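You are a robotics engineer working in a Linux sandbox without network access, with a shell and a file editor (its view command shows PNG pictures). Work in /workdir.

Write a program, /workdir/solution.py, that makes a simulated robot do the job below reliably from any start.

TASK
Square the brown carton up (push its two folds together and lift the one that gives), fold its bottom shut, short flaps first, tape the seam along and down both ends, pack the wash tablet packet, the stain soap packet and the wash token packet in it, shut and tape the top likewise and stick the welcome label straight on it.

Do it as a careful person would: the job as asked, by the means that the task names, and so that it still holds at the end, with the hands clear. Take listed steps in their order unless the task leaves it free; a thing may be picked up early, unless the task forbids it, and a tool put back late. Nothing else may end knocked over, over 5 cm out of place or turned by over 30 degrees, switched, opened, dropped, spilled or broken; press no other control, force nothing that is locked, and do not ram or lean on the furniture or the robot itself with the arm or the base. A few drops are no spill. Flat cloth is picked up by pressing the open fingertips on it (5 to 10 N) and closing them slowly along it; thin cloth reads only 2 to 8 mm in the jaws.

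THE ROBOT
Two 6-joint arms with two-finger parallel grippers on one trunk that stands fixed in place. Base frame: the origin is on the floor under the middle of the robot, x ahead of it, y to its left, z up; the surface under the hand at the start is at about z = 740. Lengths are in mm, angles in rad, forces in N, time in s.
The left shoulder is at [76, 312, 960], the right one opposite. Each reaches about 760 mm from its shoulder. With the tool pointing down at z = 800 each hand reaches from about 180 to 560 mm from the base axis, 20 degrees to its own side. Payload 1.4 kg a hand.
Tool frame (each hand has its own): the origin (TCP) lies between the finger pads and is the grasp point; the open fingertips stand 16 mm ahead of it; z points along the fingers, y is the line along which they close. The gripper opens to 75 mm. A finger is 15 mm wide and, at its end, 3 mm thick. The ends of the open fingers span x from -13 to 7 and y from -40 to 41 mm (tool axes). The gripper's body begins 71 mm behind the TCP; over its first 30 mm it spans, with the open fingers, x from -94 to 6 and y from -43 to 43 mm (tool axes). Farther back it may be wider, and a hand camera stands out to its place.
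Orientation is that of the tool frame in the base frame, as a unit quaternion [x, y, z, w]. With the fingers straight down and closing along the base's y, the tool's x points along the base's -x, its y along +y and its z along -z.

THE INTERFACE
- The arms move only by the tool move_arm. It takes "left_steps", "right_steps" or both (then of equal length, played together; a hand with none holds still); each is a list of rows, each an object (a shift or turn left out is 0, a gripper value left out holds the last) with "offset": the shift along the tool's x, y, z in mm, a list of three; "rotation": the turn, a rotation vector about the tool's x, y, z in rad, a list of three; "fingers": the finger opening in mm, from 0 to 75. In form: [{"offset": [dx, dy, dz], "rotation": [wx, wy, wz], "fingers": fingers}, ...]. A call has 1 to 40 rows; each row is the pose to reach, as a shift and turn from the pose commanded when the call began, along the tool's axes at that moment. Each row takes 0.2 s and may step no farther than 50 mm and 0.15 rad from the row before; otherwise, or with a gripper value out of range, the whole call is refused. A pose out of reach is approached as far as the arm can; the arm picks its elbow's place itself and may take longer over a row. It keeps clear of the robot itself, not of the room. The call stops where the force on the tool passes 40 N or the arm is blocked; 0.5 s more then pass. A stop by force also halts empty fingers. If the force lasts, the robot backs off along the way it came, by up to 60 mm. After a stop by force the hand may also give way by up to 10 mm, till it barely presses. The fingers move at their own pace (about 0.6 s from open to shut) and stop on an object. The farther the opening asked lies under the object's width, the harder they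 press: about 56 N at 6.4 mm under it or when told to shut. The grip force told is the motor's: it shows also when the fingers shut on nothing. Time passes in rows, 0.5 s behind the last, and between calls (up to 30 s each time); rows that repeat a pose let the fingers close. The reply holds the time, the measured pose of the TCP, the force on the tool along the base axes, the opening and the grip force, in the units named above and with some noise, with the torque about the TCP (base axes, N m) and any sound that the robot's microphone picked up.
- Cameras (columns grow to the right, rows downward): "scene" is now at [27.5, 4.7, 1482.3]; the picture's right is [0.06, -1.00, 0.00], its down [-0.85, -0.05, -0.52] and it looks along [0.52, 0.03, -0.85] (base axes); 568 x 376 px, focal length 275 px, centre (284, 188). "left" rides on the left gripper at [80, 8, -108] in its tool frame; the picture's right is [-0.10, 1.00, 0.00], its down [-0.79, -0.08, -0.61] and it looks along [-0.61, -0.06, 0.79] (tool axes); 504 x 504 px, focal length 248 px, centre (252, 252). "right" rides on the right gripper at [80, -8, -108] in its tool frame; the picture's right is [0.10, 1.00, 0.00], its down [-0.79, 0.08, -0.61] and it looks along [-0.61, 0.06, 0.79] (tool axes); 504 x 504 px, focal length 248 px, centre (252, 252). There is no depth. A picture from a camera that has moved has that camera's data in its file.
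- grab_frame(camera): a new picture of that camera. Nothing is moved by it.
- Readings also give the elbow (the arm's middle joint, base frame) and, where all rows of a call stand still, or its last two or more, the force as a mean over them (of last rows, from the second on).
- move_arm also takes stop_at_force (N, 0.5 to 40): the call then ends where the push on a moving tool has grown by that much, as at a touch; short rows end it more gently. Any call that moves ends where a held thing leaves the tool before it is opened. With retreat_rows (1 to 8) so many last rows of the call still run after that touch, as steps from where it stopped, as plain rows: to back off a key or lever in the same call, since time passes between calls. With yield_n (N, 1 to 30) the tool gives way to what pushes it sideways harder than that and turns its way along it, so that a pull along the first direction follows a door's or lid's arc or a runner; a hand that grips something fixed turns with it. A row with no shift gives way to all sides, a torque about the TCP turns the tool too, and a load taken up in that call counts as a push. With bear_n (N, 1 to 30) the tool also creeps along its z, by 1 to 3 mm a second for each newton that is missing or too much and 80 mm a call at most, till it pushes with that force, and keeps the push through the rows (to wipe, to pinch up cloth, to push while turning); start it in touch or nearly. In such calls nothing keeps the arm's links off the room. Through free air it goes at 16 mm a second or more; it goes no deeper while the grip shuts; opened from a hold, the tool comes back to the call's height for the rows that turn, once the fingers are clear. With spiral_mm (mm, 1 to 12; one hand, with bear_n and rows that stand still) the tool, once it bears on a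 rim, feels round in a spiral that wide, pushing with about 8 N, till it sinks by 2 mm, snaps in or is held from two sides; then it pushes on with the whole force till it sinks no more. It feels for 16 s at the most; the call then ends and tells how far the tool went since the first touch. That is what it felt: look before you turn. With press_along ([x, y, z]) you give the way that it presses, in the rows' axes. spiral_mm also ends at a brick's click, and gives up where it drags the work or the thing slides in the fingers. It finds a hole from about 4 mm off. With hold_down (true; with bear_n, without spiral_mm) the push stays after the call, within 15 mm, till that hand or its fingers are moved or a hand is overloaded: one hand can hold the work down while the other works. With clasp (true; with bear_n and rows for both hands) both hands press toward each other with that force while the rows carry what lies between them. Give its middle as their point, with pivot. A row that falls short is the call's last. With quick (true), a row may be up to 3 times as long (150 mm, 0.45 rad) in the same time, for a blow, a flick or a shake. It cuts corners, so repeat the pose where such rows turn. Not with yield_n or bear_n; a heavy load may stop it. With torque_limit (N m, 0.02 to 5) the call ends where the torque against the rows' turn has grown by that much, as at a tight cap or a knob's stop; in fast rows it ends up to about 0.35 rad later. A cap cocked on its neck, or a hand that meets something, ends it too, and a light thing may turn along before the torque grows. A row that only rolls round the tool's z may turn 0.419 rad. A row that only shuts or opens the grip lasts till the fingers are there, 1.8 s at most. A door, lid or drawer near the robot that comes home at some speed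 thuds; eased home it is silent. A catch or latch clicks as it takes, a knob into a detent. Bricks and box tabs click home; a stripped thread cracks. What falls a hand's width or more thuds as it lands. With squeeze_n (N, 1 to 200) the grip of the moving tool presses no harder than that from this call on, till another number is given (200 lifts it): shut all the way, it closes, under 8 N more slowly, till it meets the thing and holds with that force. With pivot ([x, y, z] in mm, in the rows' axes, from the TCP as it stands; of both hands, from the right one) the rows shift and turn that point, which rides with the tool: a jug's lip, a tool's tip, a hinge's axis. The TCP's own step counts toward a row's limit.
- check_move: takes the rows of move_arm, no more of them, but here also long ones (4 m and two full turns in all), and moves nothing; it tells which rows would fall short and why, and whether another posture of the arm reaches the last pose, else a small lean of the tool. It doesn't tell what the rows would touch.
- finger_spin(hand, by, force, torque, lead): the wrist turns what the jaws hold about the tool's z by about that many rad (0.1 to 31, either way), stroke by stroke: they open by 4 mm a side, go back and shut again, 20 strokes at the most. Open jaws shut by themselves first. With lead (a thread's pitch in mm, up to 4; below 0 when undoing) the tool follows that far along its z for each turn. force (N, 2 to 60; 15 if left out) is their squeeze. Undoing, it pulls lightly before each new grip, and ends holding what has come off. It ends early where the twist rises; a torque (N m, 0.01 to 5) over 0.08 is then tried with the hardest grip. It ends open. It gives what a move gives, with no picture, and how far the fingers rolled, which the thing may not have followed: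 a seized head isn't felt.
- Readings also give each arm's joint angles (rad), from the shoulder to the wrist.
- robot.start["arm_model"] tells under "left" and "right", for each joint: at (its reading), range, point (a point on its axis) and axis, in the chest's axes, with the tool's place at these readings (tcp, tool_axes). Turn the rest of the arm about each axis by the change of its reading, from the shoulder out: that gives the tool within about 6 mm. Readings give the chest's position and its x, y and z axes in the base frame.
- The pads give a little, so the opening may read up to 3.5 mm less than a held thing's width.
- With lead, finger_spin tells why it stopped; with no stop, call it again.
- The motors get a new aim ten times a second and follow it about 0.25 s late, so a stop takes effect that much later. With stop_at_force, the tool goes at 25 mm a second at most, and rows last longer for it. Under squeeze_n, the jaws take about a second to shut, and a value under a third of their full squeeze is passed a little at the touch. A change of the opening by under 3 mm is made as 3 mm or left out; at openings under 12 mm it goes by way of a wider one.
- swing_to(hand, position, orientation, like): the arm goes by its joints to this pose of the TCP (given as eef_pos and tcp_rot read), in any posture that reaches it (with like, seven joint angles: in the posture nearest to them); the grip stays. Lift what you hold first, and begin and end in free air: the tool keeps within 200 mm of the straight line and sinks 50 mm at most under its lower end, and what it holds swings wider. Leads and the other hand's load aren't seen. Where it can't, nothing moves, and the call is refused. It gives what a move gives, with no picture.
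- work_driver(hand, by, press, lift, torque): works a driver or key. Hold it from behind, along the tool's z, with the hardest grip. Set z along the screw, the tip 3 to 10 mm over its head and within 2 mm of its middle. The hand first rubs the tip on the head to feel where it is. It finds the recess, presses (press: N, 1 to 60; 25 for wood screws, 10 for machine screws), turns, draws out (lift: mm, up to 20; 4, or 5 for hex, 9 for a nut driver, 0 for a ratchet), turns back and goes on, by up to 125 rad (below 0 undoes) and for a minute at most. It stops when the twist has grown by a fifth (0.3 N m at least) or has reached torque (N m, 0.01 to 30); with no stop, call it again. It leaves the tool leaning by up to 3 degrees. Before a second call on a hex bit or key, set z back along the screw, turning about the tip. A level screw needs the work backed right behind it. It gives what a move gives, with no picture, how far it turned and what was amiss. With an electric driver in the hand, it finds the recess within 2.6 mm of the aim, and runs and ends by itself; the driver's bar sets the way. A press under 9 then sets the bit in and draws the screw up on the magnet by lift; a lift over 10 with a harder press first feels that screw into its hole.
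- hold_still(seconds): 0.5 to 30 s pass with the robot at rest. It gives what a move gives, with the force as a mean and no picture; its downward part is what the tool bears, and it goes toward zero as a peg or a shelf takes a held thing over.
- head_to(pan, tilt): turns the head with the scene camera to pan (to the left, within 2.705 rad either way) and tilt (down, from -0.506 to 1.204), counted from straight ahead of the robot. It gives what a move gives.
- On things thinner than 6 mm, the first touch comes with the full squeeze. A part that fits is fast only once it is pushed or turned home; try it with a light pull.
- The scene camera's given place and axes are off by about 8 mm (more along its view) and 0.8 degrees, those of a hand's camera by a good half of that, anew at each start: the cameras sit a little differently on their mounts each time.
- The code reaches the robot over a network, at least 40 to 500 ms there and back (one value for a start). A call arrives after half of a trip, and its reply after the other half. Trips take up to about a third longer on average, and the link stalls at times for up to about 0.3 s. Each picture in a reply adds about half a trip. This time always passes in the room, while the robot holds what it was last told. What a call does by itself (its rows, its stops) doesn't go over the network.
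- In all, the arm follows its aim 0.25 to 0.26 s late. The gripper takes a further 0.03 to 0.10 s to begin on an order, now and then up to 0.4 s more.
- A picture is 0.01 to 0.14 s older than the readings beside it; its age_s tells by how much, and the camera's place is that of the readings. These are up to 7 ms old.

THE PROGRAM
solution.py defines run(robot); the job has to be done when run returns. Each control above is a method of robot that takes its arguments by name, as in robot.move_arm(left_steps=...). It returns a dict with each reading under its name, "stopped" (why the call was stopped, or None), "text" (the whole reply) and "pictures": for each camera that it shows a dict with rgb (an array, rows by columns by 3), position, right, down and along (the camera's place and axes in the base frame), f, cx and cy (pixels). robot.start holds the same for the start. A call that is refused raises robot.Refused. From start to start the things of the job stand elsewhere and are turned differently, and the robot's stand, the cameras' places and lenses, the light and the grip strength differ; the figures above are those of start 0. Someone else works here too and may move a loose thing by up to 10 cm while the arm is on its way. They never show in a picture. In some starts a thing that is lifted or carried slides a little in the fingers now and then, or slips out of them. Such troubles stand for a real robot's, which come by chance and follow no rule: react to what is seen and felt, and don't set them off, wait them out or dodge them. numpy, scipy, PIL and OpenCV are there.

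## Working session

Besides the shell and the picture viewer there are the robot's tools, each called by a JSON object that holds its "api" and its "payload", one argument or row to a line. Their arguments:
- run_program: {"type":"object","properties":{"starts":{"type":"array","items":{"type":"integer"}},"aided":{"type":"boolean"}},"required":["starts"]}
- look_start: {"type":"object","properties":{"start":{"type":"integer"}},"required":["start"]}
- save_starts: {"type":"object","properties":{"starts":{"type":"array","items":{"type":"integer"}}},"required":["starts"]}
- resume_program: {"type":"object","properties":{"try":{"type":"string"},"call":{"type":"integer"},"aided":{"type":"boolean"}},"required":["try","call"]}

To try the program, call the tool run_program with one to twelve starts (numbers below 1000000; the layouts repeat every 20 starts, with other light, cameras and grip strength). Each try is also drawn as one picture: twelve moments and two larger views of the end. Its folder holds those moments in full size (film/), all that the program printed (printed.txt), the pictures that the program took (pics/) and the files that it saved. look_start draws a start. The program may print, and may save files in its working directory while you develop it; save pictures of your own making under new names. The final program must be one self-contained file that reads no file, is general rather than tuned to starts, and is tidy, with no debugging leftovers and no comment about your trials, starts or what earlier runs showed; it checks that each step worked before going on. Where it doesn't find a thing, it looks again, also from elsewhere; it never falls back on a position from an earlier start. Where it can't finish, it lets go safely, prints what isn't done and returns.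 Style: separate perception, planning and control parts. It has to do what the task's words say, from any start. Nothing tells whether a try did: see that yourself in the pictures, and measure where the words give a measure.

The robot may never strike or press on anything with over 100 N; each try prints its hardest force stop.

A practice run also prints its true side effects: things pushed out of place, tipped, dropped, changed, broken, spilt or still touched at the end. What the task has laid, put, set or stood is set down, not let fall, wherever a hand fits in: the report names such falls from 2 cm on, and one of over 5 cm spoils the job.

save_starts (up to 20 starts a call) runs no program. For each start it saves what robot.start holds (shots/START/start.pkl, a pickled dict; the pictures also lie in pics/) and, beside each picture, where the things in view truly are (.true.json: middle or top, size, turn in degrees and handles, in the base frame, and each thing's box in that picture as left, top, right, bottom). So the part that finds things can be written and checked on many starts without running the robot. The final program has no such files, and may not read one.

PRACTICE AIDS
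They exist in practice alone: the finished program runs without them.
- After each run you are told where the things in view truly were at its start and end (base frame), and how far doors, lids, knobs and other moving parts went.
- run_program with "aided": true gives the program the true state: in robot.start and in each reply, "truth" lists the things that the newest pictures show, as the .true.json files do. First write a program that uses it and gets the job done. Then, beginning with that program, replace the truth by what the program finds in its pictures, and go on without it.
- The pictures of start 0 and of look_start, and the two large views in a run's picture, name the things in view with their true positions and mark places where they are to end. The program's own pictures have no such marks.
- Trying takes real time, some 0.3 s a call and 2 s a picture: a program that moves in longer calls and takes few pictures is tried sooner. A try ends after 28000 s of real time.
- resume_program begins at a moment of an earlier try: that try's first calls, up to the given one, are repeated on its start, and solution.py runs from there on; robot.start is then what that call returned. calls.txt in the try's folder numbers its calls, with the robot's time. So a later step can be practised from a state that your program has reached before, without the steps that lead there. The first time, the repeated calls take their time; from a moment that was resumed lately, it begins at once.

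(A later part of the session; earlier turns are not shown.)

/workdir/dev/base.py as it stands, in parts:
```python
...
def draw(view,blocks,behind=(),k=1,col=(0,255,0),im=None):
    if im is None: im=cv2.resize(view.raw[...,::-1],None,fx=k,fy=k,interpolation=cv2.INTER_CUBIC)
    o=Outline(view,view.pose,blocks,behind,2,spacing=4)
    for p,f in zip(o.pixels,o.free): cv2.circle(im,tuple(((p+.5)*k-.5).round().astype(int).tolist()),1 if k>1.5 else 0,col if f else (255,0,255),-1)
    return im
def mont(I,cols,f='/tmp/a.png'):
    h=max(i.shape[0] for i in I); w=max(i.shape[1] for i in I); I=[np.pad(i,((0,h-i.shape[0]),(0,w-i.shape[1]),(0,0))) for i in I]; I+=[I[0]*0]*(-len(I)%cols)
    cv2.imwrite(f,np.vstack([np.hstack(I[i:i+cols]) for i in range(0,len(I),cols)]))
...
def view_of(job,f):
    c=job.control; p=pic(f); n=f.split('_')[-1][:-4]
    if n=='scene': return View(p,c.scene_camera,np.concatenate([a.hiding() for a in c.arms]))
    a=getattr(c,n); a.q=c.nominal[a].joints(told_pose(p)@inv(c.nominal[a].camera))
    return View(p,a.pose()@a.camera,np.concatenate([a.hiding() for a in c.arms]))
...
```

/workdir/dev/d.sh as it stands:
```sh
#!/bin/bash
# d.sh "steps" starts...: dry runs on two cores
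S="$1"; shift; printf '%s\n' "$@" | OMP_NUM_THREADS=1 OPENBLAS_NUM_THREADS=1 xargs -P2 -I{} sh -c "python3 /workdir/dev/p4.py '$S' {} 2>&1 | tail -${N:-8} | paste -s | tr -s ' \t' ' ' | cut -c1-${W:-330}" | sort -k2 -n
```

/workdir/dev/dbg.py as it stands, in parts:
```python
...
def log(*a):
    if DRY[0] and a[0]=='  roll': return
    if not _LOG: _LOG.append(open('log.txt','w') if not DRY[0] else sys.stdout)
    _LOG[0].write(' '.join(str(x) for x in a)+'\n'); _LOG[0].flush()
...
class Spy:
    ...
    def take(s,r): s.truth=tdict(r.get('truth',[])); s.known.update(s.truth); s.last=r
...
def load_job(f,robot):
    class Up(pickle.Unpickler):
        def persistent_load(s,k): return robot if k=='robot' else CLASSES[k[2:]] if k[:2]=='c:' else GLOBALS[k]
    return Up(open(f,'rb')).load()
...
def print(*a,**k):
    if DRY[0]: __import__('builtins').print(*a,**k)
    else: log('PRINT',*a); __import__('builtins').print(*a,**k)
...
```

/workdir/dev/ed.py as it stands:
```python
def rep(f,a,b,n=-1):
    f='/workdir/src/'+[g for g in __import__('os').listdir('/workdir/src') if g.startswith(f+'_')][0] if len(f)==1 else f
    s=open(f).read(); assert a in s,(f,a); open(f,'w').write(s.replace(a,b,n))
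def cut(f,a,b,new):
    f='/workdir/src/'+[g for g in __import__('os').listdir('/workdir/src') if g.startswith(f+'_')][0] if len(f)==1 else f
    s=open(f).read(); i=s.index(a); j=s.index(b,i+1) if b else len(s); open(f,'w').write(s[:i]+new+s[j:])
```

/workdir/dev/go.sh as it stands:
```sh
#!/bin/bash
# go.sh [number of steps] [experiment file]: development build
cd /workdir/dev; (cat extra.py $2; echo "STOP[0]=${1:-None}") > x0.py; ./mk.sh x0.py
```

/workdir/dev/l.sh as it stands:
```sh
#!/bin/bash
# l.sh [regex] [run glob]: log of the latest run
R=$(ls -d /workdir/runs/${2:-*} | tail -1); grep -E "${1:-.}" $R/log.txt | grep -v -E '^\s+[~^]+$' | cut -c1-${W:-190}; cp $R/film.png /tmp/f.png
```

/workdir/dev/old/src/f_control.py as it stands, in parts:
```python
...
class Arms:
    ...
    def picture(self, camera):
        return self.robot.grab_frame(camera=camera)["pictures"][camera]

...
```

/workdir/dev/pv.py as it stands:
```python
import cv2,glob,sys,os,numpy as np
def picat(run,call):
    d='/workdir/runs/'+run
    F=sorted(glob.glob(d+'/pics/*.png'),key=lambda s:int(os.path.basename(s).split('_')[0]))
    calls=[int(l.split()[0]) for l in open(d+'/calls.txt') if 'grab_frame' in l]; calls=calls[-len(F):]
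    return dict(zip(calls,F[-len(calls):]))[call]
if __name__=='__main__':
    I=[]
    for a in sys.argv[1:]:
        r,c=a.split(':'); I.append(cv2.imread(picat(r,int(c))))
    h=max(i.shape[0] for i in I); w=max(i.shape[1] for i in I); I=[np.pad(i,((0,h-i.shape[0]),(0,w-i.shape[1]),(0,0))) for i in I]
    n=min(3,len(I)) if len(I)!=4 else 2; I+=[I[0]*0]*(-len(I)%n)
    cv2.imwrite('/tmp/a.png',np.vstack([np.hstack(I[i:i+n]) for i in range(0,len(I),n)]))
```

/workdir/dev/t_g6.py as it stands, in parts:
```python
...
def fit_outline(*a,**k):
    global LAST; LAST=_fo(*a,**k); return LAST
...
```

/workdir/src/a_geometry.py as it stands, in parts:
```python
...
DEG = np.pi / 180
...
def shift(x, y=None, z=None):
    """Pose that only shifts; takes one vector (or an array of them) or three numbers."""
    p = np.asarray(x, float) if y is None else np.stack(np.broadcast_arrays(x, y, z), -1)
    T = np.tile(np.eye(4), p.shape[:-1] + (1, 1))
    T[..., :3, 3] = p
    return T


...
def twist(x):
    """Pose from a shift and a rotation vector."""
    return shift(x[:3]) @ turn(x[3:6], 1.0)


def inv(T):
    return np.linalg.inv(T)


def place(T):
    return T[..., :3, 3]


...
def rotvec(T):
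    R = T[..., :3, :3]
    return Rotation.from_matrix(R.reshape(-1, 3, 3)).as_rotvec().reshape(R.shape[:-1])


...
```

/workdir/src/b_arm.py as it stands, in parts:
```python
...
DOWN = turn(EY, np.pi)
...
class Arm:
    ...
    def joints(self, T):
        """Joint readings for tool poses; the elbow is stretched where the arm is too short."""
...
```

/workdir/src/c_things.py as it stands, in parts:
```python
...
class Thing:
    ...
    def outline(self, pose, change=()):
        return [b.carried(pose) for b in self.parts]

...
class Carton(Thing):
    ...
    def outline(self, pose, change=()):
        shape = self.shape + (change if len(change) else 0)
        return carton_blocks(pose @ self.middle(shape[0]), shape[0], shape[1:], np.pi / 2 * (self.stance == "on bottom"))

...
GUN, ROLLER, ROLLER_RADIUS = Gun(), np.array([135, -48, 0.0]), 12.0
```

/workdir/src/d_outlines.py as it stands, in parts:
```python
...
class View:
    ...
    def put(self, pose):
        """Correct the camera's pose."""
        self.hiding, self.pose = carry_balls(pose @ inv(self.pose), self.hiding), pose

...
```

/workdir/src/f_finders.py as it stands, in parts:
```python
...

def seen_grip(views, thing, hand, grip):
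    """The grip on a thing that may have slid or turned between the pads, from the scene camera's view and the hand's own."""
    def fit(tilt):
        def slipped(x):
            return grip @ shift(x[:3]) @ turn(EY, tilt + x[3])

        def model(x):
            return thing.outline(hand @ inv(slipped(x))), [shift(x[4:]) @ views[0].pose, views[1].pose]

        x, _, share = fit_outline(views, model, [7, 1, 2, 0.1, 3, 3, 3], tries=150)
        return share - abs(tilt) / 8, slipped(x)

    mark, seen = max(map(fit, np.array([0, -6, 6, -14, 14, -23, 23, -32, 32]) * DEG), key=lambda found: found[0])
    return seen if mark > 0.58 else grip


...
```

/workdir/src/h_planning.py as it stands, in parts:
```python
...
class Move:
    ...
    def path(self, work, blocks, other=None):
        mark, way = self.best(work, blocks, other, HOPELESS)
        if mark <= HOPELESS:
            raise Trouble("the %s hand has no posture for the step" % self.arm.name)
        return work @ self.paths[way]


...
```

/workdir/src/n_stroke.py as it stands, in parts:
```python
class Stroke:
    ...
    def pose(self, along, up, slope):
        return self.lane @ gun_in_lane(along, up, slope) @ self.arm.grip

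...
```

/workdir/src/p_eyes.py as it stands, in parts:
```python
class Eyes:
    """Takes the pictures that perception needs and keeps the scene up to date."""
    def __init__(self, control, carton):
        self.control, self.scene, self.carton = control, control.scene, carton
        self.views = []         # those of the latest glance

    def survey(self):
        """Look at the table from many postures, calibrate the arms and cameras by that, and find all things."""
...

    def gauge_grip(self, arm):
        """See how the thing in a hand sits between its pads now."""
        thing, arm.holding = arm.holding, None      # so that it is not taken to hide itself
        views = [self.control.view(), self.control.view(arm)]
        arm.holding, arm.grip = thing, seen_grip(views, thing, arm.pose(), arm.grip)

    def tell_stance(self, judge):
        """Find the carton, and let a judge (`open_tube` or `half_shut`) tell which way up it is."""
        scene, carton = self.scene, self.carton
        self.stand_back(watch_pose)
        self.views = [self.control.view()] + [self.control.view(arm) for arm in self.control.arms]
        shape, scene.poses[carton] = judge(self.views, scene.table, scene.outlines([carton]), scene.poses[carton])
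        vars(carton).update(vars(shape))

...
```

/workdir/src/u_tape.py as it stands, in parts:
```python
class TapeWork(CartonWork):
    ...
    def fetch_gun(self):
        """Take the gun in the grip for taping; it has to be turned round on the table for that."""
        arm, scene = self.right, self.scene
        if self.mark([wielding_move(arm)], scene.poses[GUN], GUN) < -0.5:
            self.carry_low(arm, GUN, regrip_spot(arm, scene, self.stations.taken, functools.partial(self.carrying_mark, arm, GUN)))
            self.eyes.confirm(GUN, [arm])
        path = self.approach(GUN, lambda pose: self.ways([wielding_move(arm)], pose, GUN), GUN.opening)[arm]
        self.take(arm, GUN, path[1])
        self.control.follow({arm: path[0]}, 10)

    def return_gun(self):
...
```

```bash
cd /workdir/runs; for d in 10[3-7]_start*; do echo "$d $(grep GRIP $d/log.txt | sed 's/GRIP \[[^]]*\]//; s/tilt //; s/true //' | paste -s -d'|') snaps $(grep -c snap $d/log.txt)"; done
```

```text
103_start20  snaps 0
104_start20  snaps 0
105_start23  0.2 90.6 91| 5.8 96.4 94 snaps 4
105_start24  2.7 93.1 92| 0.0 90.0 112| 0.2 90.5 89 snaps 4
105_start39  0.7 90.8 89| 0.8 91.1 90 snaps 4
105_start42  2.0 92.3 93| 0.7 93.4 92 snaps 4
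106_start25  1.7 92.2 90| 2.0 92.3 90 snaps 4
106_start26  1.2 91.5 89| -1.4 88.8 89 snaps 4
106_start27  6.9 97.2 95| 0.9 91.1 90 snaps 4
106_start28  -0.1 90.1 90| 0.4 90.9 93 snaps 4
106_start29  4.9 94.6 93| 1.4 91.7 90 snaps 4
106_start30  1.3 91.3 89| 0.6 91.2 90 snaps 4
107_start31  0.7 90.8 89| 1.3 91.3 89 snaps 4
107_start32  1.0 91.7 91| 1.0 91.6 91 snaps 4
107_start33  0.3 90.6 89| 0.3 90.8 89 snaps 4
107_start34  5.3 95.1 89| 7.0 97.3 89| -0.4 90.0 82| 4.8 94.6 89 snaps 8
107_start35  0.2 89.9 89| 9.5 99.8 99 snaps 4
107_start36  0.9 90.6 89| 6.6 97.3 95 snaps 4
107_start37  snaps 0
107_start45  -0.1 90.1 90| 1.5 91.5 89 snaps 4
```

```bash
cd /workdir/dev; cat t_g8.py | head -50; sed -n '/^class Gun/,$p' ../src/c_things.py; cat ../src/d_outlines.py
```

```text
exec(open('t_g7.py').read().split("for kw in")[0])
for kw in (dict(rad=53,top=25),dict(rad=53.5),dict(rad=54),dict(rad=53,top=25,cx=37),dict(rad=53,top=25,cx=33)):
    make(**kw); E=[]
    for V,H,g,tr in S:
        g2=seen_grip(V,GUN,H,g); E.append([np.arccos((H@inv(g2))[2,2])/DEG-tr,np.arccos((H@inv(g))[2,2])/DEG-tr,*place(inv(g)@g2)])
    E=np.array(E); print(kw,E[:,0],'mean %.1f sd %.1f'%(E[:,0].mean(),E[:,0].std()),E[:,2:].mean(0))
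class Gun(Thing):
    """The tape gun. Its frame lies at the middle of its outline: x toward the head, y toward the side of the roll."""
    weight, squeeze, width, opening, red_parts = 4.7, 200.0, 22.0, 60.0, 2
    handle_top = [(x, -16, 15) for x in range(-140, -45, 8)]

    def __init__(self):
        handle, roll = Block(shift(-92, -16, 0), (120, self.width, 30)), shift(35, 10, 0)
        rim = [Block(roll @ turn(EZ, k * np.pi / 10) @ shift(46.5, 0, 0), (15, 16.4, 48)) for k in range(20)]
        super().__init__("tape gun", TABLE + 29, ["tape", "red"], [handle, Block(roll, (68, 68, 44))] + rim,
                         [handle, Block(roll, (100, 100, 56)), Block(shift(110, -32, 0), (78, 60, 58))], 2 * np.pi)

    def hull(self):
        return np.array([(x, -18, 0, 17) for x in (-140, -110, -80)]
                        + [(35 + 28 * np.cos(a), 10 + 28 * np.sin(a), 0, 30) for a in np.arange(8) * np.pi / 4]
                        + [(x, y, z, 14) for x, y in ((135, -48), (112, -24), (85, -40), (85, -5)) for z in (-15, 15)])


GUN, ROLLER, ROLLER_RADIUS = Gun(), np.array([135, -48, 0.0]), 12.0


# ======================================================================================================================
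# Perception: fitting outlines to pictures
# ======================================================================================================================


def tone(rgb):
    """Brightness, redness and yellowness on scales that light and shade only shift."""
    r, g, b = np.moveaxis(np.log(rgb + 12), -1, 0)
    return np.stack([0.2 * (r + g + b), r - g, g - b], -1)


class View:
    """A picture, the pose of its camera (x right, y down, z along) and the robot's parts that may hide things."""

    def __init__(self, picture, pose, hiding):
        self.pose = pose
        self.hiding = hiding[np.linalg.norm(hiding[:, :3] - place(pose), axis=1) > hiding[:, 3] + 25]
        self.f, self.centre = picture["f"], np.array([picture["cx"], picture["cy"]]) - 0.5
        self.raw = np.ascontiguousarray(picture["rgb"], np.uint8)
        self.rgb = cv2.GaussianBlur(self.raw.astype(np.float32), (0, 0), 0.7)
        self.size = np.array(self.rgb.shape[1::-1])

    def put(self, pose):
        """Correct the camera's pose."""
        self.hiding, self.pose = carry_balls(pose @ inv(self.pose), self.hiding), pose

    def project(self, points, pose=None):
        p = carry(inv(self.pose if pose is None else pose), points)
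        return self.f * p[..., :2] / np.maximum(p[..., 2:], 1.0) + self.centre

    def rays(self, pixels):
        pixels = np.asarray(pixels, float)
        return np.concatenate([(pixels - self.centre) / self.f, np.ones_like(pixels[..., :1])], -1)

    def on_level(self, pixels, z):
        """Where the rays through pixels meet a level plane."""
        rays = self.rays(pixels) @ self.pose[:3, :3].T
        return place(self.pose) + rays * (z - self.pose[2, 3]) / np.minimum(rays[..., 2:], -1e-3)

    def tones(self):
        return tone(self.rgb)

    def hidden(self):
        """Mask of the pixels that the robot may cover."""
        mask = np.zeros(self.size[::-1], np.uint8)
        p = carry(inv(self.pose), self.hiding[:, :3])
        for pixel, ball, radius in zip(self.project(self.hiding[:, :3]), p, self.hiding[:, 3]):
            if ball[2] > radius and np.abs(pixel).max() < 2000:
                size = self.f * radius / ball[2] * (np.linalg.norm(ball) / ball[2]) ** 0.5
                cv2.circle(mask, pixel.round().astype(int).tolist(), int(size), 1, -1)
        return mask > 0

    def sample(self, image, pixels):
        uv = np.asarray(pixels, np.float32).reshape(len(pixels), -1, 2)
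        found = cv2.remap(np.asarray(image, np.float32), uv[..., 0], uv[..., 1], cv2.INTER_LINEAR, borderMode=cv2.BORDER_REPLICATE)
        return found.reshape(np.shape(pixels)[:-1] + image.shape[2:])

    def shows(self, points, blocks=(), pose=None, border=4):
        """Which points lie in the picture, hidden neither by the robot nor by the blocks."""
        pose = self.pose if pose is None else pose
        uv, eye = self.project(points, pose), place(pose)
        seen = ((uv > border) & (uv < self.size - border)).all(-1) & ((points - eye) @ pose[:3, 2] > 20)
        reach = np.linalg.norm(points - eye, axis=-1)
        balls = carry(pose @ inv(self.pose), self.hiding[:, :3]) - eye
        depth = unit(points - eye) @ balls.T
        seen &= ~(((balls ** 2).sum(1) - depth ** 2 < self.hiding[:, 3] ** 2) & (depth > 0) & (depth < reach[:, None])).any(1)
        return seen & ~pierced(blocks, eye, points, 1 - 1.0 / reach)


def pierced(blocks, eye, points, until):
    """Which of the rays from the eye toward the points enter a block before the fraction `until` of their way."""
    hit = np.zeros(len(points), bool)
    for block in blocks:
        start, way = carry(inv(block.pose), eye), (points - eye) @ block.pose[:3, :3] + 1e-9
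        half = np.maximum(block.half - 0.1, 0.05)
        a, b = (-half - start) / way, (half - start) / way
        enter, leave = np.minimum(a, b).max(1), np.maximum(a, b).min(1)
        hit |= (enter < leave) & (enter < until) & (leave > 0)
    return hit


def rim_points(block, eye, spacing):
    """Points on the edges that outline a block as seen from the eye, and the ways of those edges, in its own frame."""
    eye, points, ways = carry(inv(block.pose), eye), [], []
    for a in range(3):
        b, c = (a + 1) % 3, (a + 2) % 3
        count = int(2 * block.half[a] / spacing)
        for s, t in itertools.product((-1, 1), repeat=2):
            if count and (s * eye[b] > block.half[b]) != (t * eye[c] > block.half[c]):
                p = np.zeros((count, 3))
                p[:, a] = (np.arange(count) + 0.5 - count / 2) * 2 * block.half[a] / count
                p[:, b], p[:, c] = s * block.half[b], t * block.half[c]
                points.append(p)
                ways.append(np.tile(np.eye(3)[a], (count, 1)))
    return (np.concatenate(points), np.concatenate(ways)) if points else (np.zeros((0, 3)),) * 2


class Outline:
    """Sample points on the visible edges of blocks in one view, and how edge-like the picture is across each."""

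    def __init__(self, view, pose, blocks, behind, reach, spacing=6.0):
        self.view, eye = view, place(pose)
        rims = [rim_points(b, eye, max(4.0, spacing * np.linalg.norm(place(b.pose) - eye) / view.f)) for b in blocks]
        self.owner = np.concatenate([np.full(len(p), i) for i, (p, _) in enumerate(rims)])
        local, ways = (np.concatenate(part) for part in zip(*rims))
        self.local = local / np.array([b.half for b in blocks])[self.owner]
        poses = np.array([b.pose for b in blocks])[self.owner]
        points, ways = self.points(blocks), np.einsum("nij,nj->ni", poses[:, :3, :3], ways)
        out = unit(np.cross(points - eye, ways))
        out *= np.sign(np.sum(out * (points - place(poses)), 1))[:, None]
        keep = view.shows(points, list(blocks) + list(behind) + ROBOT_BLOCKS[:1], pose)
        self.owner, self.local, points, ways, out = (a[keep] for a in (self.owner, self.local, points, ways, out))
        self.pixels = view.project(points, pose)
        along = unit(view.project(points + ways, pose) - self.pixels + 1e-9)
        self.normals = along[:, ::-1] * [1, -1]
        self.normals *= np.sign(np.sum(self.normals * (view.project(points + out, pose) - self.pixels), 1))[:, None]
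        self.free = ~pierced(blocks, eye, points + 5 * out, 1.6)
        self.at = self.likely = np.zeros((0, 2 * reach + 1))
        if keep.any():
            steps = np.arange(-reach - 2, reach + 3)[:, None] * self.normals[:, None]
            rgb = np.mean([view.sample(view.rgb, (self.pixels + k * along)[:, None] + steps) for k in (-1.5, 0, 1.5)], 0)
            slope = np.linalg.norm(rgb[:, 2:] - rgb[:, :-2], axis=-1)
            before, here, after = slope[:, :-2], slope[:, 1:-1], slope[:, 2:]
            peak = (here >= before) & (here > after) & (here > 4)
            self.at = np.arange(-reach, reach + 1) + peak * (after - before) / (2 * np.maximum(2 * here - before - after, 1e-6))
            inner, outer = tone(rgb[:, :-4]), tone(rgb[:, 4:])
            contrast = np.sum((inner - outer) ** 2, -1)
            self.likely = peak * contrast / (contrast + 0.2 ** 2)

    def points(self, blocks):
        poses, halves = np.array([b.pose for b in blocks])[self.owner], np.array([b.half for b in blocks])[self.owner]
        return np.einsum("nij,nj->ni", poses[:, :3, :3], self.local * halves) + place(poses)

    def offsets(self, blocks, pose):
        """How far the samples move across their edges when blocks and camera take other poses."""
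        return np.sum((self.view.project(self.points(blocks), pose) - self.pixels) * self.normals, 1)


def fit_outline(views, model, spread, start=None, behind=(), rounds=4, tries=400):
    """Find the numbers x for which the edges of model(x) = (blocks, camera poses) lie on edges in the views.

    x is expected within `spread` of zero. Returns x, its information matrix and the share of the outline that was found.
    """
    spread = np.asarray(spread, float)
    x = np.zeros(len(spread)) if start is None else start / spread
    rng = np.random.default_rng(0)
    for n in range(rounds):
        searching = n == 0 and tries > 0
        reach = 40 if searching else 12 if n == 1 else 6
        blocks, poses = model(x * spread)
        outlines = [Outline(v, T, blocks, behind, reach) for v, T in zip(views, poses)]
        likely, at = np.concatenate([o.likely for o in outlines]), np.concatenate([o.at for o in outlines])
        if len(at) < 8:
            return x * spread, np.diag(spread ** -2), 0.0
        weight = np.where(np.concatenate([o.free for o in outlines]), 1.0, 0.35)
        J = []
        for dx in 0.01 * np.eye(len(x)):
            blocks, poses = model((x + dx) * spread)
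            J.append(100 * np.concatenate([o.offsets(blocks, T) for o, T in zip(outlines, poses)]))
        J = np.array(J).T
        best = np.argsort(-likely, 1)[:, :7 if searching else 3]
        likely, at = np.take_along_axis(likely, best, 1), np.take_along_axis(at, best, 1)
        steps = np.r_[np.zeros((1, len(x))), rng.normal(size=(tries if searching else 0, len(x))) - x]
        for blur in (6, 4, 3, 2, 1.5, 1) if searching else (3, 2, 1.2, 0.8, 0.8)[max(0, n - 1):]:
            for _ in range(3):
                miss = at - (steps @ J.T)[..., None]
                match = likely * np.exp(-0.5 * (miss / blur) ** 2)
                share = match / (match.sum(-1, keepdims=True) + 0.15) * weight[:, None] / (4 * blur ** 2)
                H = (J.T * share.sum(-1)[:, None, :]) @ J + np.eye(len(x))
                pull = (share * miss).sum(-1) @ J - (x + steps)
                steps = steps + np.linalg.solve(H, pull[..., None])[..., 0]
            score = match.max(-1) @ weight - ((x + steps) ** 2).sum(1)
            order = np.argsort(-score)[:max(1, len(steps) // 3)]
            steps, H, match = steps[order], H[order], match[order]
        x = x + steps[0]
    found = np.sum((match[0].max(-1) > 0.15) & (weight == 1)) / max(8, np.sum(weight == 1))
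    return x * spread, H[0] / np.outer(spread, spread), found
```

```bash
cd /workdir/dev; cat > t_g9.py <<'E'
from base import *
from pv import picat
import re
def cases(runs):
  S=[]
  for run in runs:
    d='/workdir/runs/'+run; L=open(d+'/log.txt').read().split('\n')
    calls=[int(l.split()[0]) for l in open(d+'/calls.txt') if 'grab_frame' in l]
    cks=sorted(glob.glob(d+'/ck_fetch*.pkl'),key=lambda f:int(f.rsplit('_',1)[1][:-4]))
    for i,l in enumerate(L):
        if l.startswith('GRIP'):
            c=int([m for m in (re.match(r' +#(\d+)',x) for x in L[:i]) if m][-1].group(1))
            f=[f for f in cks if int(f.rsplit('_',1)[1][:-4])<c][-1]
            job=load_job(f,None)[0]; a=job.right; g=a.grip; a.holding=None
            hv=view_of(job,picat(run,c+2)); H=a.pose(); job.left.q=job.left.joints(shift(400,40,830)@DOWN)
            S.append((run,c,[view_of(job,picat(run,c+1)),hv],H,g,int(l.split()[-1]) if l.split()[-1]!='None' else 0,l))
  return S
if __name__=='__main__':
  I=[]
  for run,c,V,H,g,tr,l in cases(['107_start34','107_start33'])[1::3]:
    g2=seen_grip(V,GUN,H,g); print(l,np.arccos((H@inv(g2))[2,2])/DEG)
    for v in V:
        im=draw(v,GUN.outline(H@inv(g)),k=2,col=(0,255,0)); im=draw(v,GUN.outline(H@inv(g2)),k=2,col=(255,255,0),im=im)
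        I.append(im[:640,200:900] if v is V[1] else im[:640,250:950])
  mont(I,2)
E
python3 t_g9.py
```

```text
GRIP [ 2.9 -0.5  2. ] 7.0 tilt 97.3 true 89 96.86959409164469
GRIP [ 1.2  1.1 -2.4] 0.3 tilt 90.6 true 89 90.41197034067945
```

View /tmp/a.png

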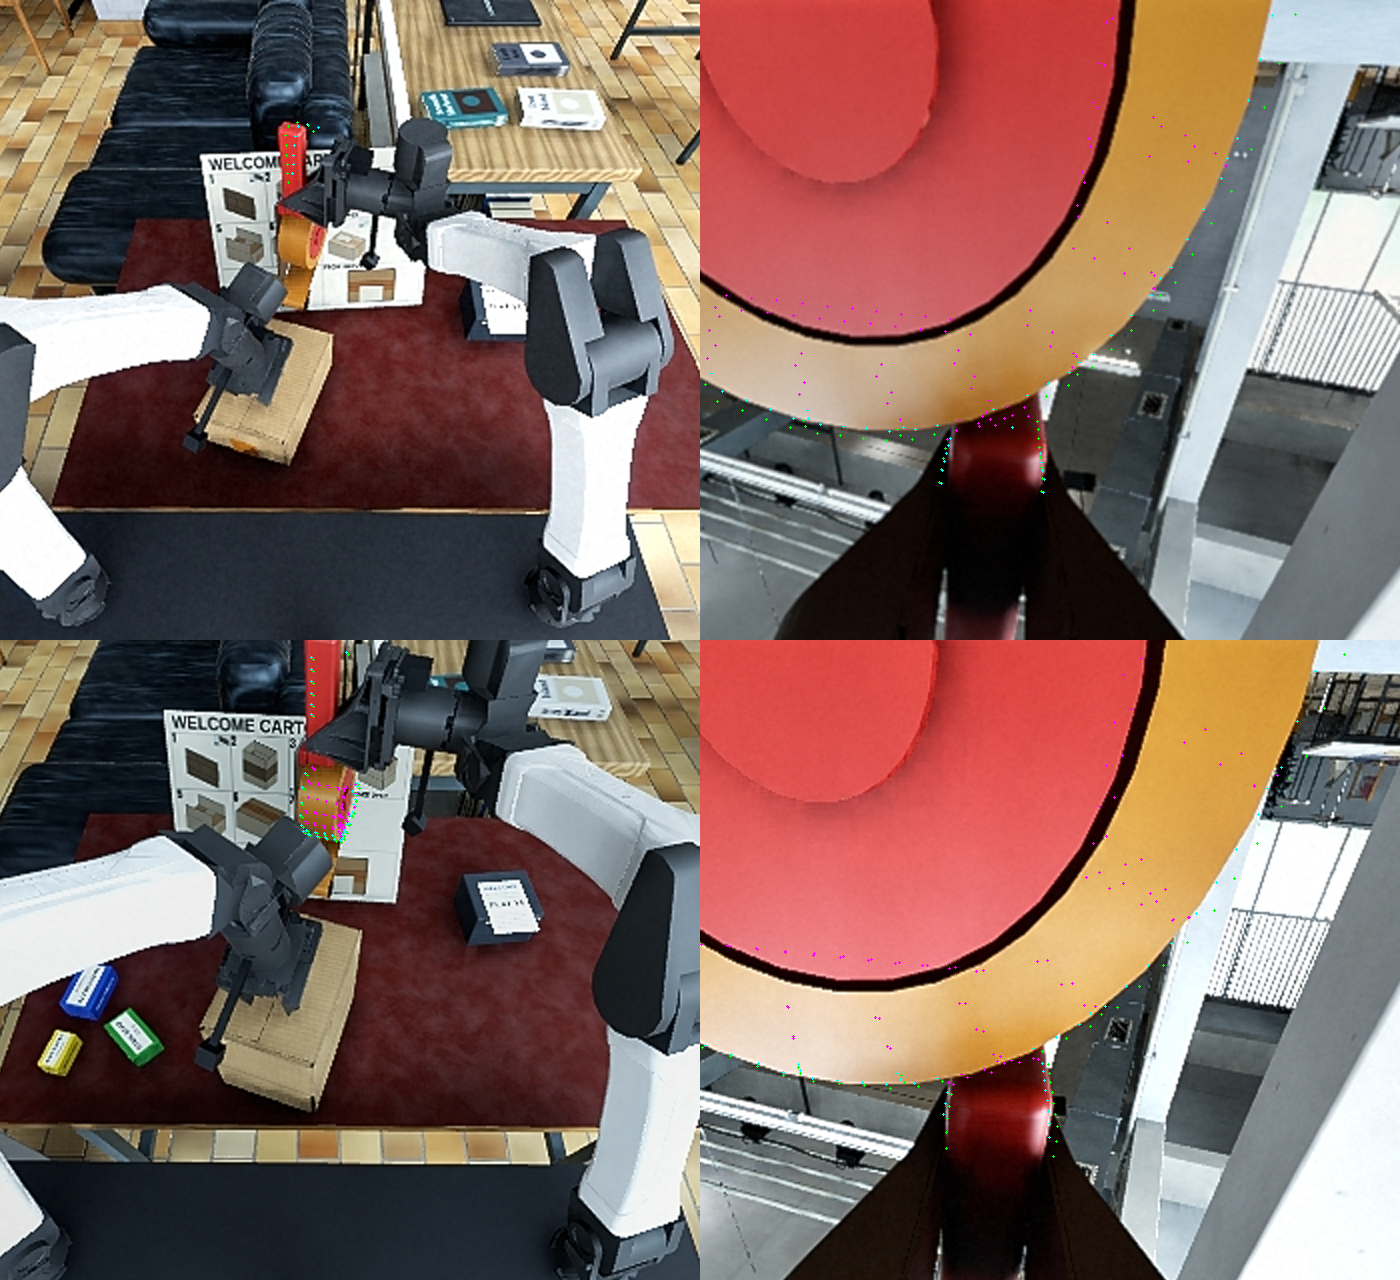

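```bash
cd /workdir/dev; python3 - <<'E'
from ed import *
cut('p','    def gauge_grip(self, arm):','    def tell_stance','''    def view_held(self, arm, camera):
        """A view in which what a hand holds is not taken to hide itself."""
        thing, arm.holding = arm.holding, None
        view = self.control.view(camera)
        arm.holding = thing
        return view

    def note_grip(self, arm):
        """See by how much a hand's camera misplaces a thing that has just been gripped."""
        self.grip_bias = camera_error(self.view_held(arm, arm), arm.holding.outline(arm.pose() @ inv(arm.grip)))

    def gauge_grip(self, arm):
        """See how the thing in a hand sits between its pads now."""
        views = [self.view_held(arm, None), self.view_held(arm, arm)]
        views[1].put(views[1].pose @ self.grip_bias)
        arm.grip = seen_grip(views, arm.holding, arm.pose(), arm.grip)

''')
rep('p','''        self.views = []         # those of the latest glance
''','''        self.views = []         # those of the latest glance
        self.grip_bias = np.eye(4)
''')
rep('f','def seen_grip(','''def camera_error(view, blocks):
    """The correction of a hand camera's pose that lays the outline of some blocks close by on the picture."""
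    x, _, share = fit_outline([view], lambda x: (blocks, [view.pose @ twist(x)]), [6, 6, 6, 0.015, 0.015, 0.015], tries=200)
    return twist(x * (share > 0.6))


def seen_grip(''')
rep('u','''        self.take(arm, GUN, path[1])
''','''        self.take(arm, GUN, path[1])
        self.eyes.note_grip(arm)
''')
E
cat >> dbg.py <<'E'
_ng=Eyes.note_grip
def _n(s,arm):
    _ng(s,arm)
    if not DRY[0]: log('BIAS',place(s.grip_bias),rotvec(s.grip_bias)/DEG)
Eyes.note_grip=_n
E
cat ../src/t_packets.py;  W=170 ./l.sh "." 107_start35 | grep -B12 -A12 "RAISE the left hand has no" | cut -c1-150;  W=170 ./l.sh "." 107_start36 | grep -B12 -A3 "RAISE the stain" | cut -c1-150
```

```text
class PacketWork(CartonWork):
    """Moving the packets out of the way, and into the carton."""

    def clear_packets(self):
        for packet in sorted(set(PACKETS) & set(self.scene.poses), key=lambda packet: self.scene.poses[packet][0, 3]):
            self.park(packet)

    def park(self, packet):
        """See to it that a packet lies where the left hand can take it from above, and off the stations."""
        for _ in range(5):
            spot = parking_spot(self.left, packet, self.scene, self.stations, functools.partial(self.carrying_mark, self.left, packet))
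            if spot is None:
                self.drag_packet(packet)
            elif gap_between(spot, self.scene.poses[packet])[0] > 0:
                self.carry_low(self.left, packet, spot)
            else:
                return
            self.eyes.confirm(packet, [self.left])
        raise Trouble("the %s cannot be got out of the way" % packet.name)

    def pack(self, packet):
        """Put a packet in the carton, unless it has got there already, and see it there."""
        arm, carton = self.left, self.carton
        if packet in self.scene.poses:
            self.crosswise()
            self.lower_in(packet)
        else:
            self.control.travel(arm, self.ways([packing_move(arm, packet)], facing_right(self.scene.poses[carton]) @ carton.middle(), carton)[arm][0], 0)
        self.eyes.confirm(carton, [arm])
        if not any(shows_inside(view, packet, self.scene.poses[carton] @ carton.middle()) for view in self.eyes.views):
            self.eyes.locate(packet)
            raise Trouble("the %s is not in the carton" % packet.name)

    def lower_in(self, packet):
        arm, control, carton = self.left, self.control, self.carton
        if self.mark([picking_move(arm, packet)], self.scene.poses[packet], packet) < -0.8:
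            self.park(packet)
        path = self.approach(packet, lambda pose: self.ways([picking_move(arm, packet)], pose, packet), packet.opening)[arm]
        self.take(arm, packet, path[1])
        control.follow({arm: path[0]}, 12)
        path = self.approach(carton, lambda pose: self.ways([packing_move(arm, packet)], facing_right(pose) @ carton.middle(), carton), None)[arm]
        control.settle({arm: path[0]}, 2.5)
        control.follow({arm: path[1:-1]}, 12)
        self.set_down(arm, path[-1] @ inv(arm.grip), packet.width + 9)
        del self.scene.poses[packet]
        if packet is TABLETS:
            push = self.ways([stowing_move(arm)], facing_right(self.scene.poses[carton]) @ carton.middle(), carton)[arm]
            control.follow({arm: push[0]}, 8)
            control.grip([arm], 0)
            control.follow({arm: push[1:]}, 6)
        control.follow({arm: path[-2::-1]}, 12)

    def drag_packet(self, packet):
        arm, control = self.left, self.control
        path = self.approach(packet, lambda pose: self.ways([dragging_move(arm, packet, dragging_route(arm, packet, self.scene))], HERE, packet))[arm]
        control.follow({arm: path[1]}, 10)
        control.follow({arm: dragging(arm, path[1:-1], 4)}, 10)
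        control.lift([arm])
        self.scene.poses[packet] = shift(place(path[-2]) - place(path[1])) @ self.scene.poses[packet]


   #502 t898 l [420  90 767] lag [ 5 -3  3] F [1 0 0] w 58.9 m0.66
      box [393  91 -93] z792 tilt0 up0 W87 BB=90 FB=90 LB=90 RB=90
   #503 t902 l [409  94 945] lag [ 0  1 -5] F [ 1  0 -1] w 58.9 m0.47
      box [393  91 -93] z792 tilt0 up0 W87 BB=90 FB=90 LB=90
SEE #505 carton 1.93 [390  91  87] [88 -3  2  0 -2] err [-2.8  0.3 -0.5] z792 W87 BB=90 FB=90 LB=90
CK 9-pack 506
   cpu 3
==== STEP pack the wash token packet #506
STEP lower_in wash token packet
   #508 t909 l [327 321 825] lag [5 0 2] F [-1  0  1] w 56.0 m0.78
      box [393  91 -93] z792 tilt0 up0 W87 BB=90 FB=90 LB=90 RB=90
SEE #510 wash token packet 2.00 [409 288 160] err [-4.4  1.3 -0.2]
RAISE the left hand has no posture for the step path:1089 < ways:2059 < <lambda>:2568 < approach:2139 < lower_in:2568 < pack:2556 < step:3050 < attemp
PRINT Trouble (pack the wash token packet): the left hand has no posture for the step.
STEP recover
   #511 t912 l [ 300  296 1019] lag [ 1  0 -1] F [ 0 -1 -1] w 56.0 m0.24
      box [393  91 -93] z792 tilt0 up0 W87 LB=90 RB=90
SEE #514 carton 1.76 [386  94  87] [85 -1  2  0 -3] err [-6.6  2.5 -0.2] z792 W87 LB=90 RB=90
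STEP lower_in wash token packet
STEP park wash token packet
STEP carry_low left wash token packet 
   #516 t919 l [410 291 808] lag [2 3 0] F [0 1 0] w 56.0 m0.48
SEE #518 wash token packet 1.85 [408 288 160] err [-5.2  1.1 -0.4]
   #519 t922 l [409 288 749] lag [1 0 1] F [-1  0  1] w 56.0 m0.44
      box [393  91 -93] z792 tilt0 up0 W87 FB=90 LB=90 RB=90
   #469 t827 l [323 419 827] lag [2 1 4] F [1 1 0] w 71.9 m0.74
SEE #471 stain soap packet 1.84 [ 321  417 -172] err [-6.9 -0.6 -0.3]
   #472 t830 l [323 420 757] lag [2 3 4] F [0 1 1] w 71.9 m0.78
      box [391  73 -90] z792 tilt0 up0 W87 FB=90 LB=90 RB=90
   #473 t831 l [320 418 753] lag [1 4 4] F [-2 -1  1] w 71.6 m0.78
   #474 t836 l [319 417 751] lag [0 2 3] F [0 0 0] w 0.0 m0.79
   #475 t838 l [319 417 751] lag [0 2 3] F [0 0 0] w 75.0 m0.79
   #476 t839 l [319 417 810] lag [-1  0 -2] F [ 0  0 -1] w 75.0 m0.76
   #477 t842 r [ 384 -429 1105] lag [-1  2  2] F [1 0 1] w 50.2 m0.52
   #478 t844 l [ 385  424 1112] lag [ 0  1 -1] F [-2  0 -3] w 75.0 m0.53
      box [391  73 -90] z792 tilt0 up0 W87 
SEE #479 stain soap packet 1.66 [ 297  345 -171] err [-9.9  0.5  2.8]
RAISE the stain soap packet was missed take:2092 < lower_in:2569 < pack:2556 < step:3050 < attempt:2808 < run:3055 < <module>:74 < _run_code:88 < _run
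PRINT Trouble (pack the stain soap packet): the stain soap packet was missed.
STEP recover
   #480 t847 l [ 302  299 1019] lag [1 1 1] F [2 0 1] w 75.0 m0.24
```

```bash
cd /workdir/dev; cat p4.py | head -60; ./go.sh; time N=2 W=300 ./d.sh 20 11 16 17 8
```

```text
exec(open('/workdir/dev/base.py').read())
import lay
_take=Worker.take
def _t(s,arm,thing,pose):
    w=thing.width; thing.width=0
    try: _take(s,arm,thing,pose)
    finally: thing.width=w; s.control.robot._r.w[arm.name]=w; arm.width=w
Worker.take=_t; Arm.sag=lambda s,q:0; Contact.command=lambda s,g,f=None:g; Contact.learn=lambda s,g=0:0
Arm.pressing=lambda s,T,f,at=None:T
Stroke.heard=lambda s,k:0 if k=='snap' else CALLS[0]
short_flaps_in=shows_inside=lambda *a:True; long_flap_fold=lambda *a:46*DEG; sighted=lambda *a:None; colour_share=lambda *a:0; gone=lambda *a:False
likeliest=lambda v,c,*a:c[1]; seam_taped=lambda *a:sys._getframe(1).f_code.co_name!='turn_over'; find=lambda v,t,tb,b,last:(last,0,2)
_cl=Job.clasp; FL=[0]
def cl(s,goal,spin=0.): _cl(s,goal,spin); FL[0]|=spin>0
Job.clasp=cl; half_shut=lambda v,t,b,last:(Carton('on bottom',90) if FL[0] else Carton('on flaps',90,90),last)
seen_grip=lambda v,t,h,g:g
_lf=Job.lift_fold
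def lf(s,h):
    sp=np.linalg.norm; _lf(s,h)
    s.carton.expect(corner=(76,10)); return 0
Job.lift_fold=lf
def job_of(st):
    J=Job(Spy(Fake(shot(st)))); S=J.scene; t=tdict(lay.truth(st).values())
    for f in glob.glob('/workdir/dev/k/known%d.pkl'%st): t={**pickle.load(open(f,'rb')),**t}
    f=sorted(glob.glob(f'/workdir/runs/*_start{st}/ck_survey*.pkl')+glob.glob(f'/workdir/runs/*_start{st}/ck_1-find*.pkl'))
    if f:
        O=load_job(f[-1],None)[0]; S.table=O.scene.table; S.poses={(J.carton if isinstance(k,Carton) else k):v for k,v in O.scene.poses.items()}
    else:
        V,t=pickle.load(open(f'/workdir/dev/k/v{st}.pkl','rb')); S.table=find_table(V['scene'][0])
        S.poses=true_things(t); S.poses[J.carton]=moved_to(true_pose(t['carton']),carry(true_pose(t['carton']),[75,0,-2]))
    S.unseen=S.sides(S.table[:,1].min(),S.table[:,1].max())
    if S.poses[LABEL][0,1]<0: S.poses[LABEL]=S.poses[LABEL]@turn(EZ,np.pi)
    J.eyes.update=lambda *a:True; J.control.view=lambda a=None:None
    return J
if __name__=='__main__':
  for st in map(int,sys.argv[2:]):
    J=job_of(st); print('\n==',st,end=' '); J.eyes.stand_back(rest_pose,OPEN)
    for name,step in J.steps()[1:int(sys.argv[1])]:
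        t0=time.time()
        try: step()
        except Trouble as e:
            import traceback; print('  FAIL',name,e,'<'.join(f.name for f in traceback.extract_tb(e.__traceback__)[::-1] if f.name!='g')); break
        if time.time()-t0>15: print('  ',name,'%.0fs'%(time.time()-t0))
        if name=='tape the bottom': print('   gun',*[xyy(T) for T in J.taken_from[GUN]])
        if name=='make room': print('  ',*[xyy(J.scene.poses[p]) for p in PACKETS])
    print('   calls',CALLS[0]); CALLS[0]=0
 File "<string>", line 2048, in tell_stance TypeError: cannot unpack non-iterable Carton object
 File "<string>", line 2048, in tell_stance TypeError: cannot unpack non-iterable Carton object
 File "<string>", line 2048, in tell_stance TypeError: cannot unpack non-iterable Carton object
 File "<string>", line 2048, in tell_stance TypeError: cannot unpack non-iterable Carton object
real	0m42.631s
user	1m20.392s
sys	0m2.872s
```

```bash
cd /workdir/dev; sed -i 's/^likeliest=lambda v,c,\*a:c\[1\];/open_tube=lambda v,t,b,last:(Carton("on flaps",104),last); Eyes.note_grip=Eyes.gauge_grip=lambda *a:0;/' p4.py; time N=3 W=300 ./d.sh 20 11 16 17 8
```

```text
== 8 [500 380 152] [339 360 92] [400 440 145] gun [ 502 -384 -4] [ 470 -475 -124] calls 443
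== 17 [460 520 90] [360 380 93] [500 400 150] gun [ 594 -373 -17] [ 495 -400 -107] calls 458
 [ 320 420 -168] [480 440 158] [540 340 107] gun [ 446 -510 -24] [ 445 -525 36] calls 455
 [380 420 154] [500 420 119] [260 420 138] gun [ 494 -508 1] [ 495 -500 46] calls 455
real	1m8.285s
user	2m11.505s
sys	0m3.222s
```

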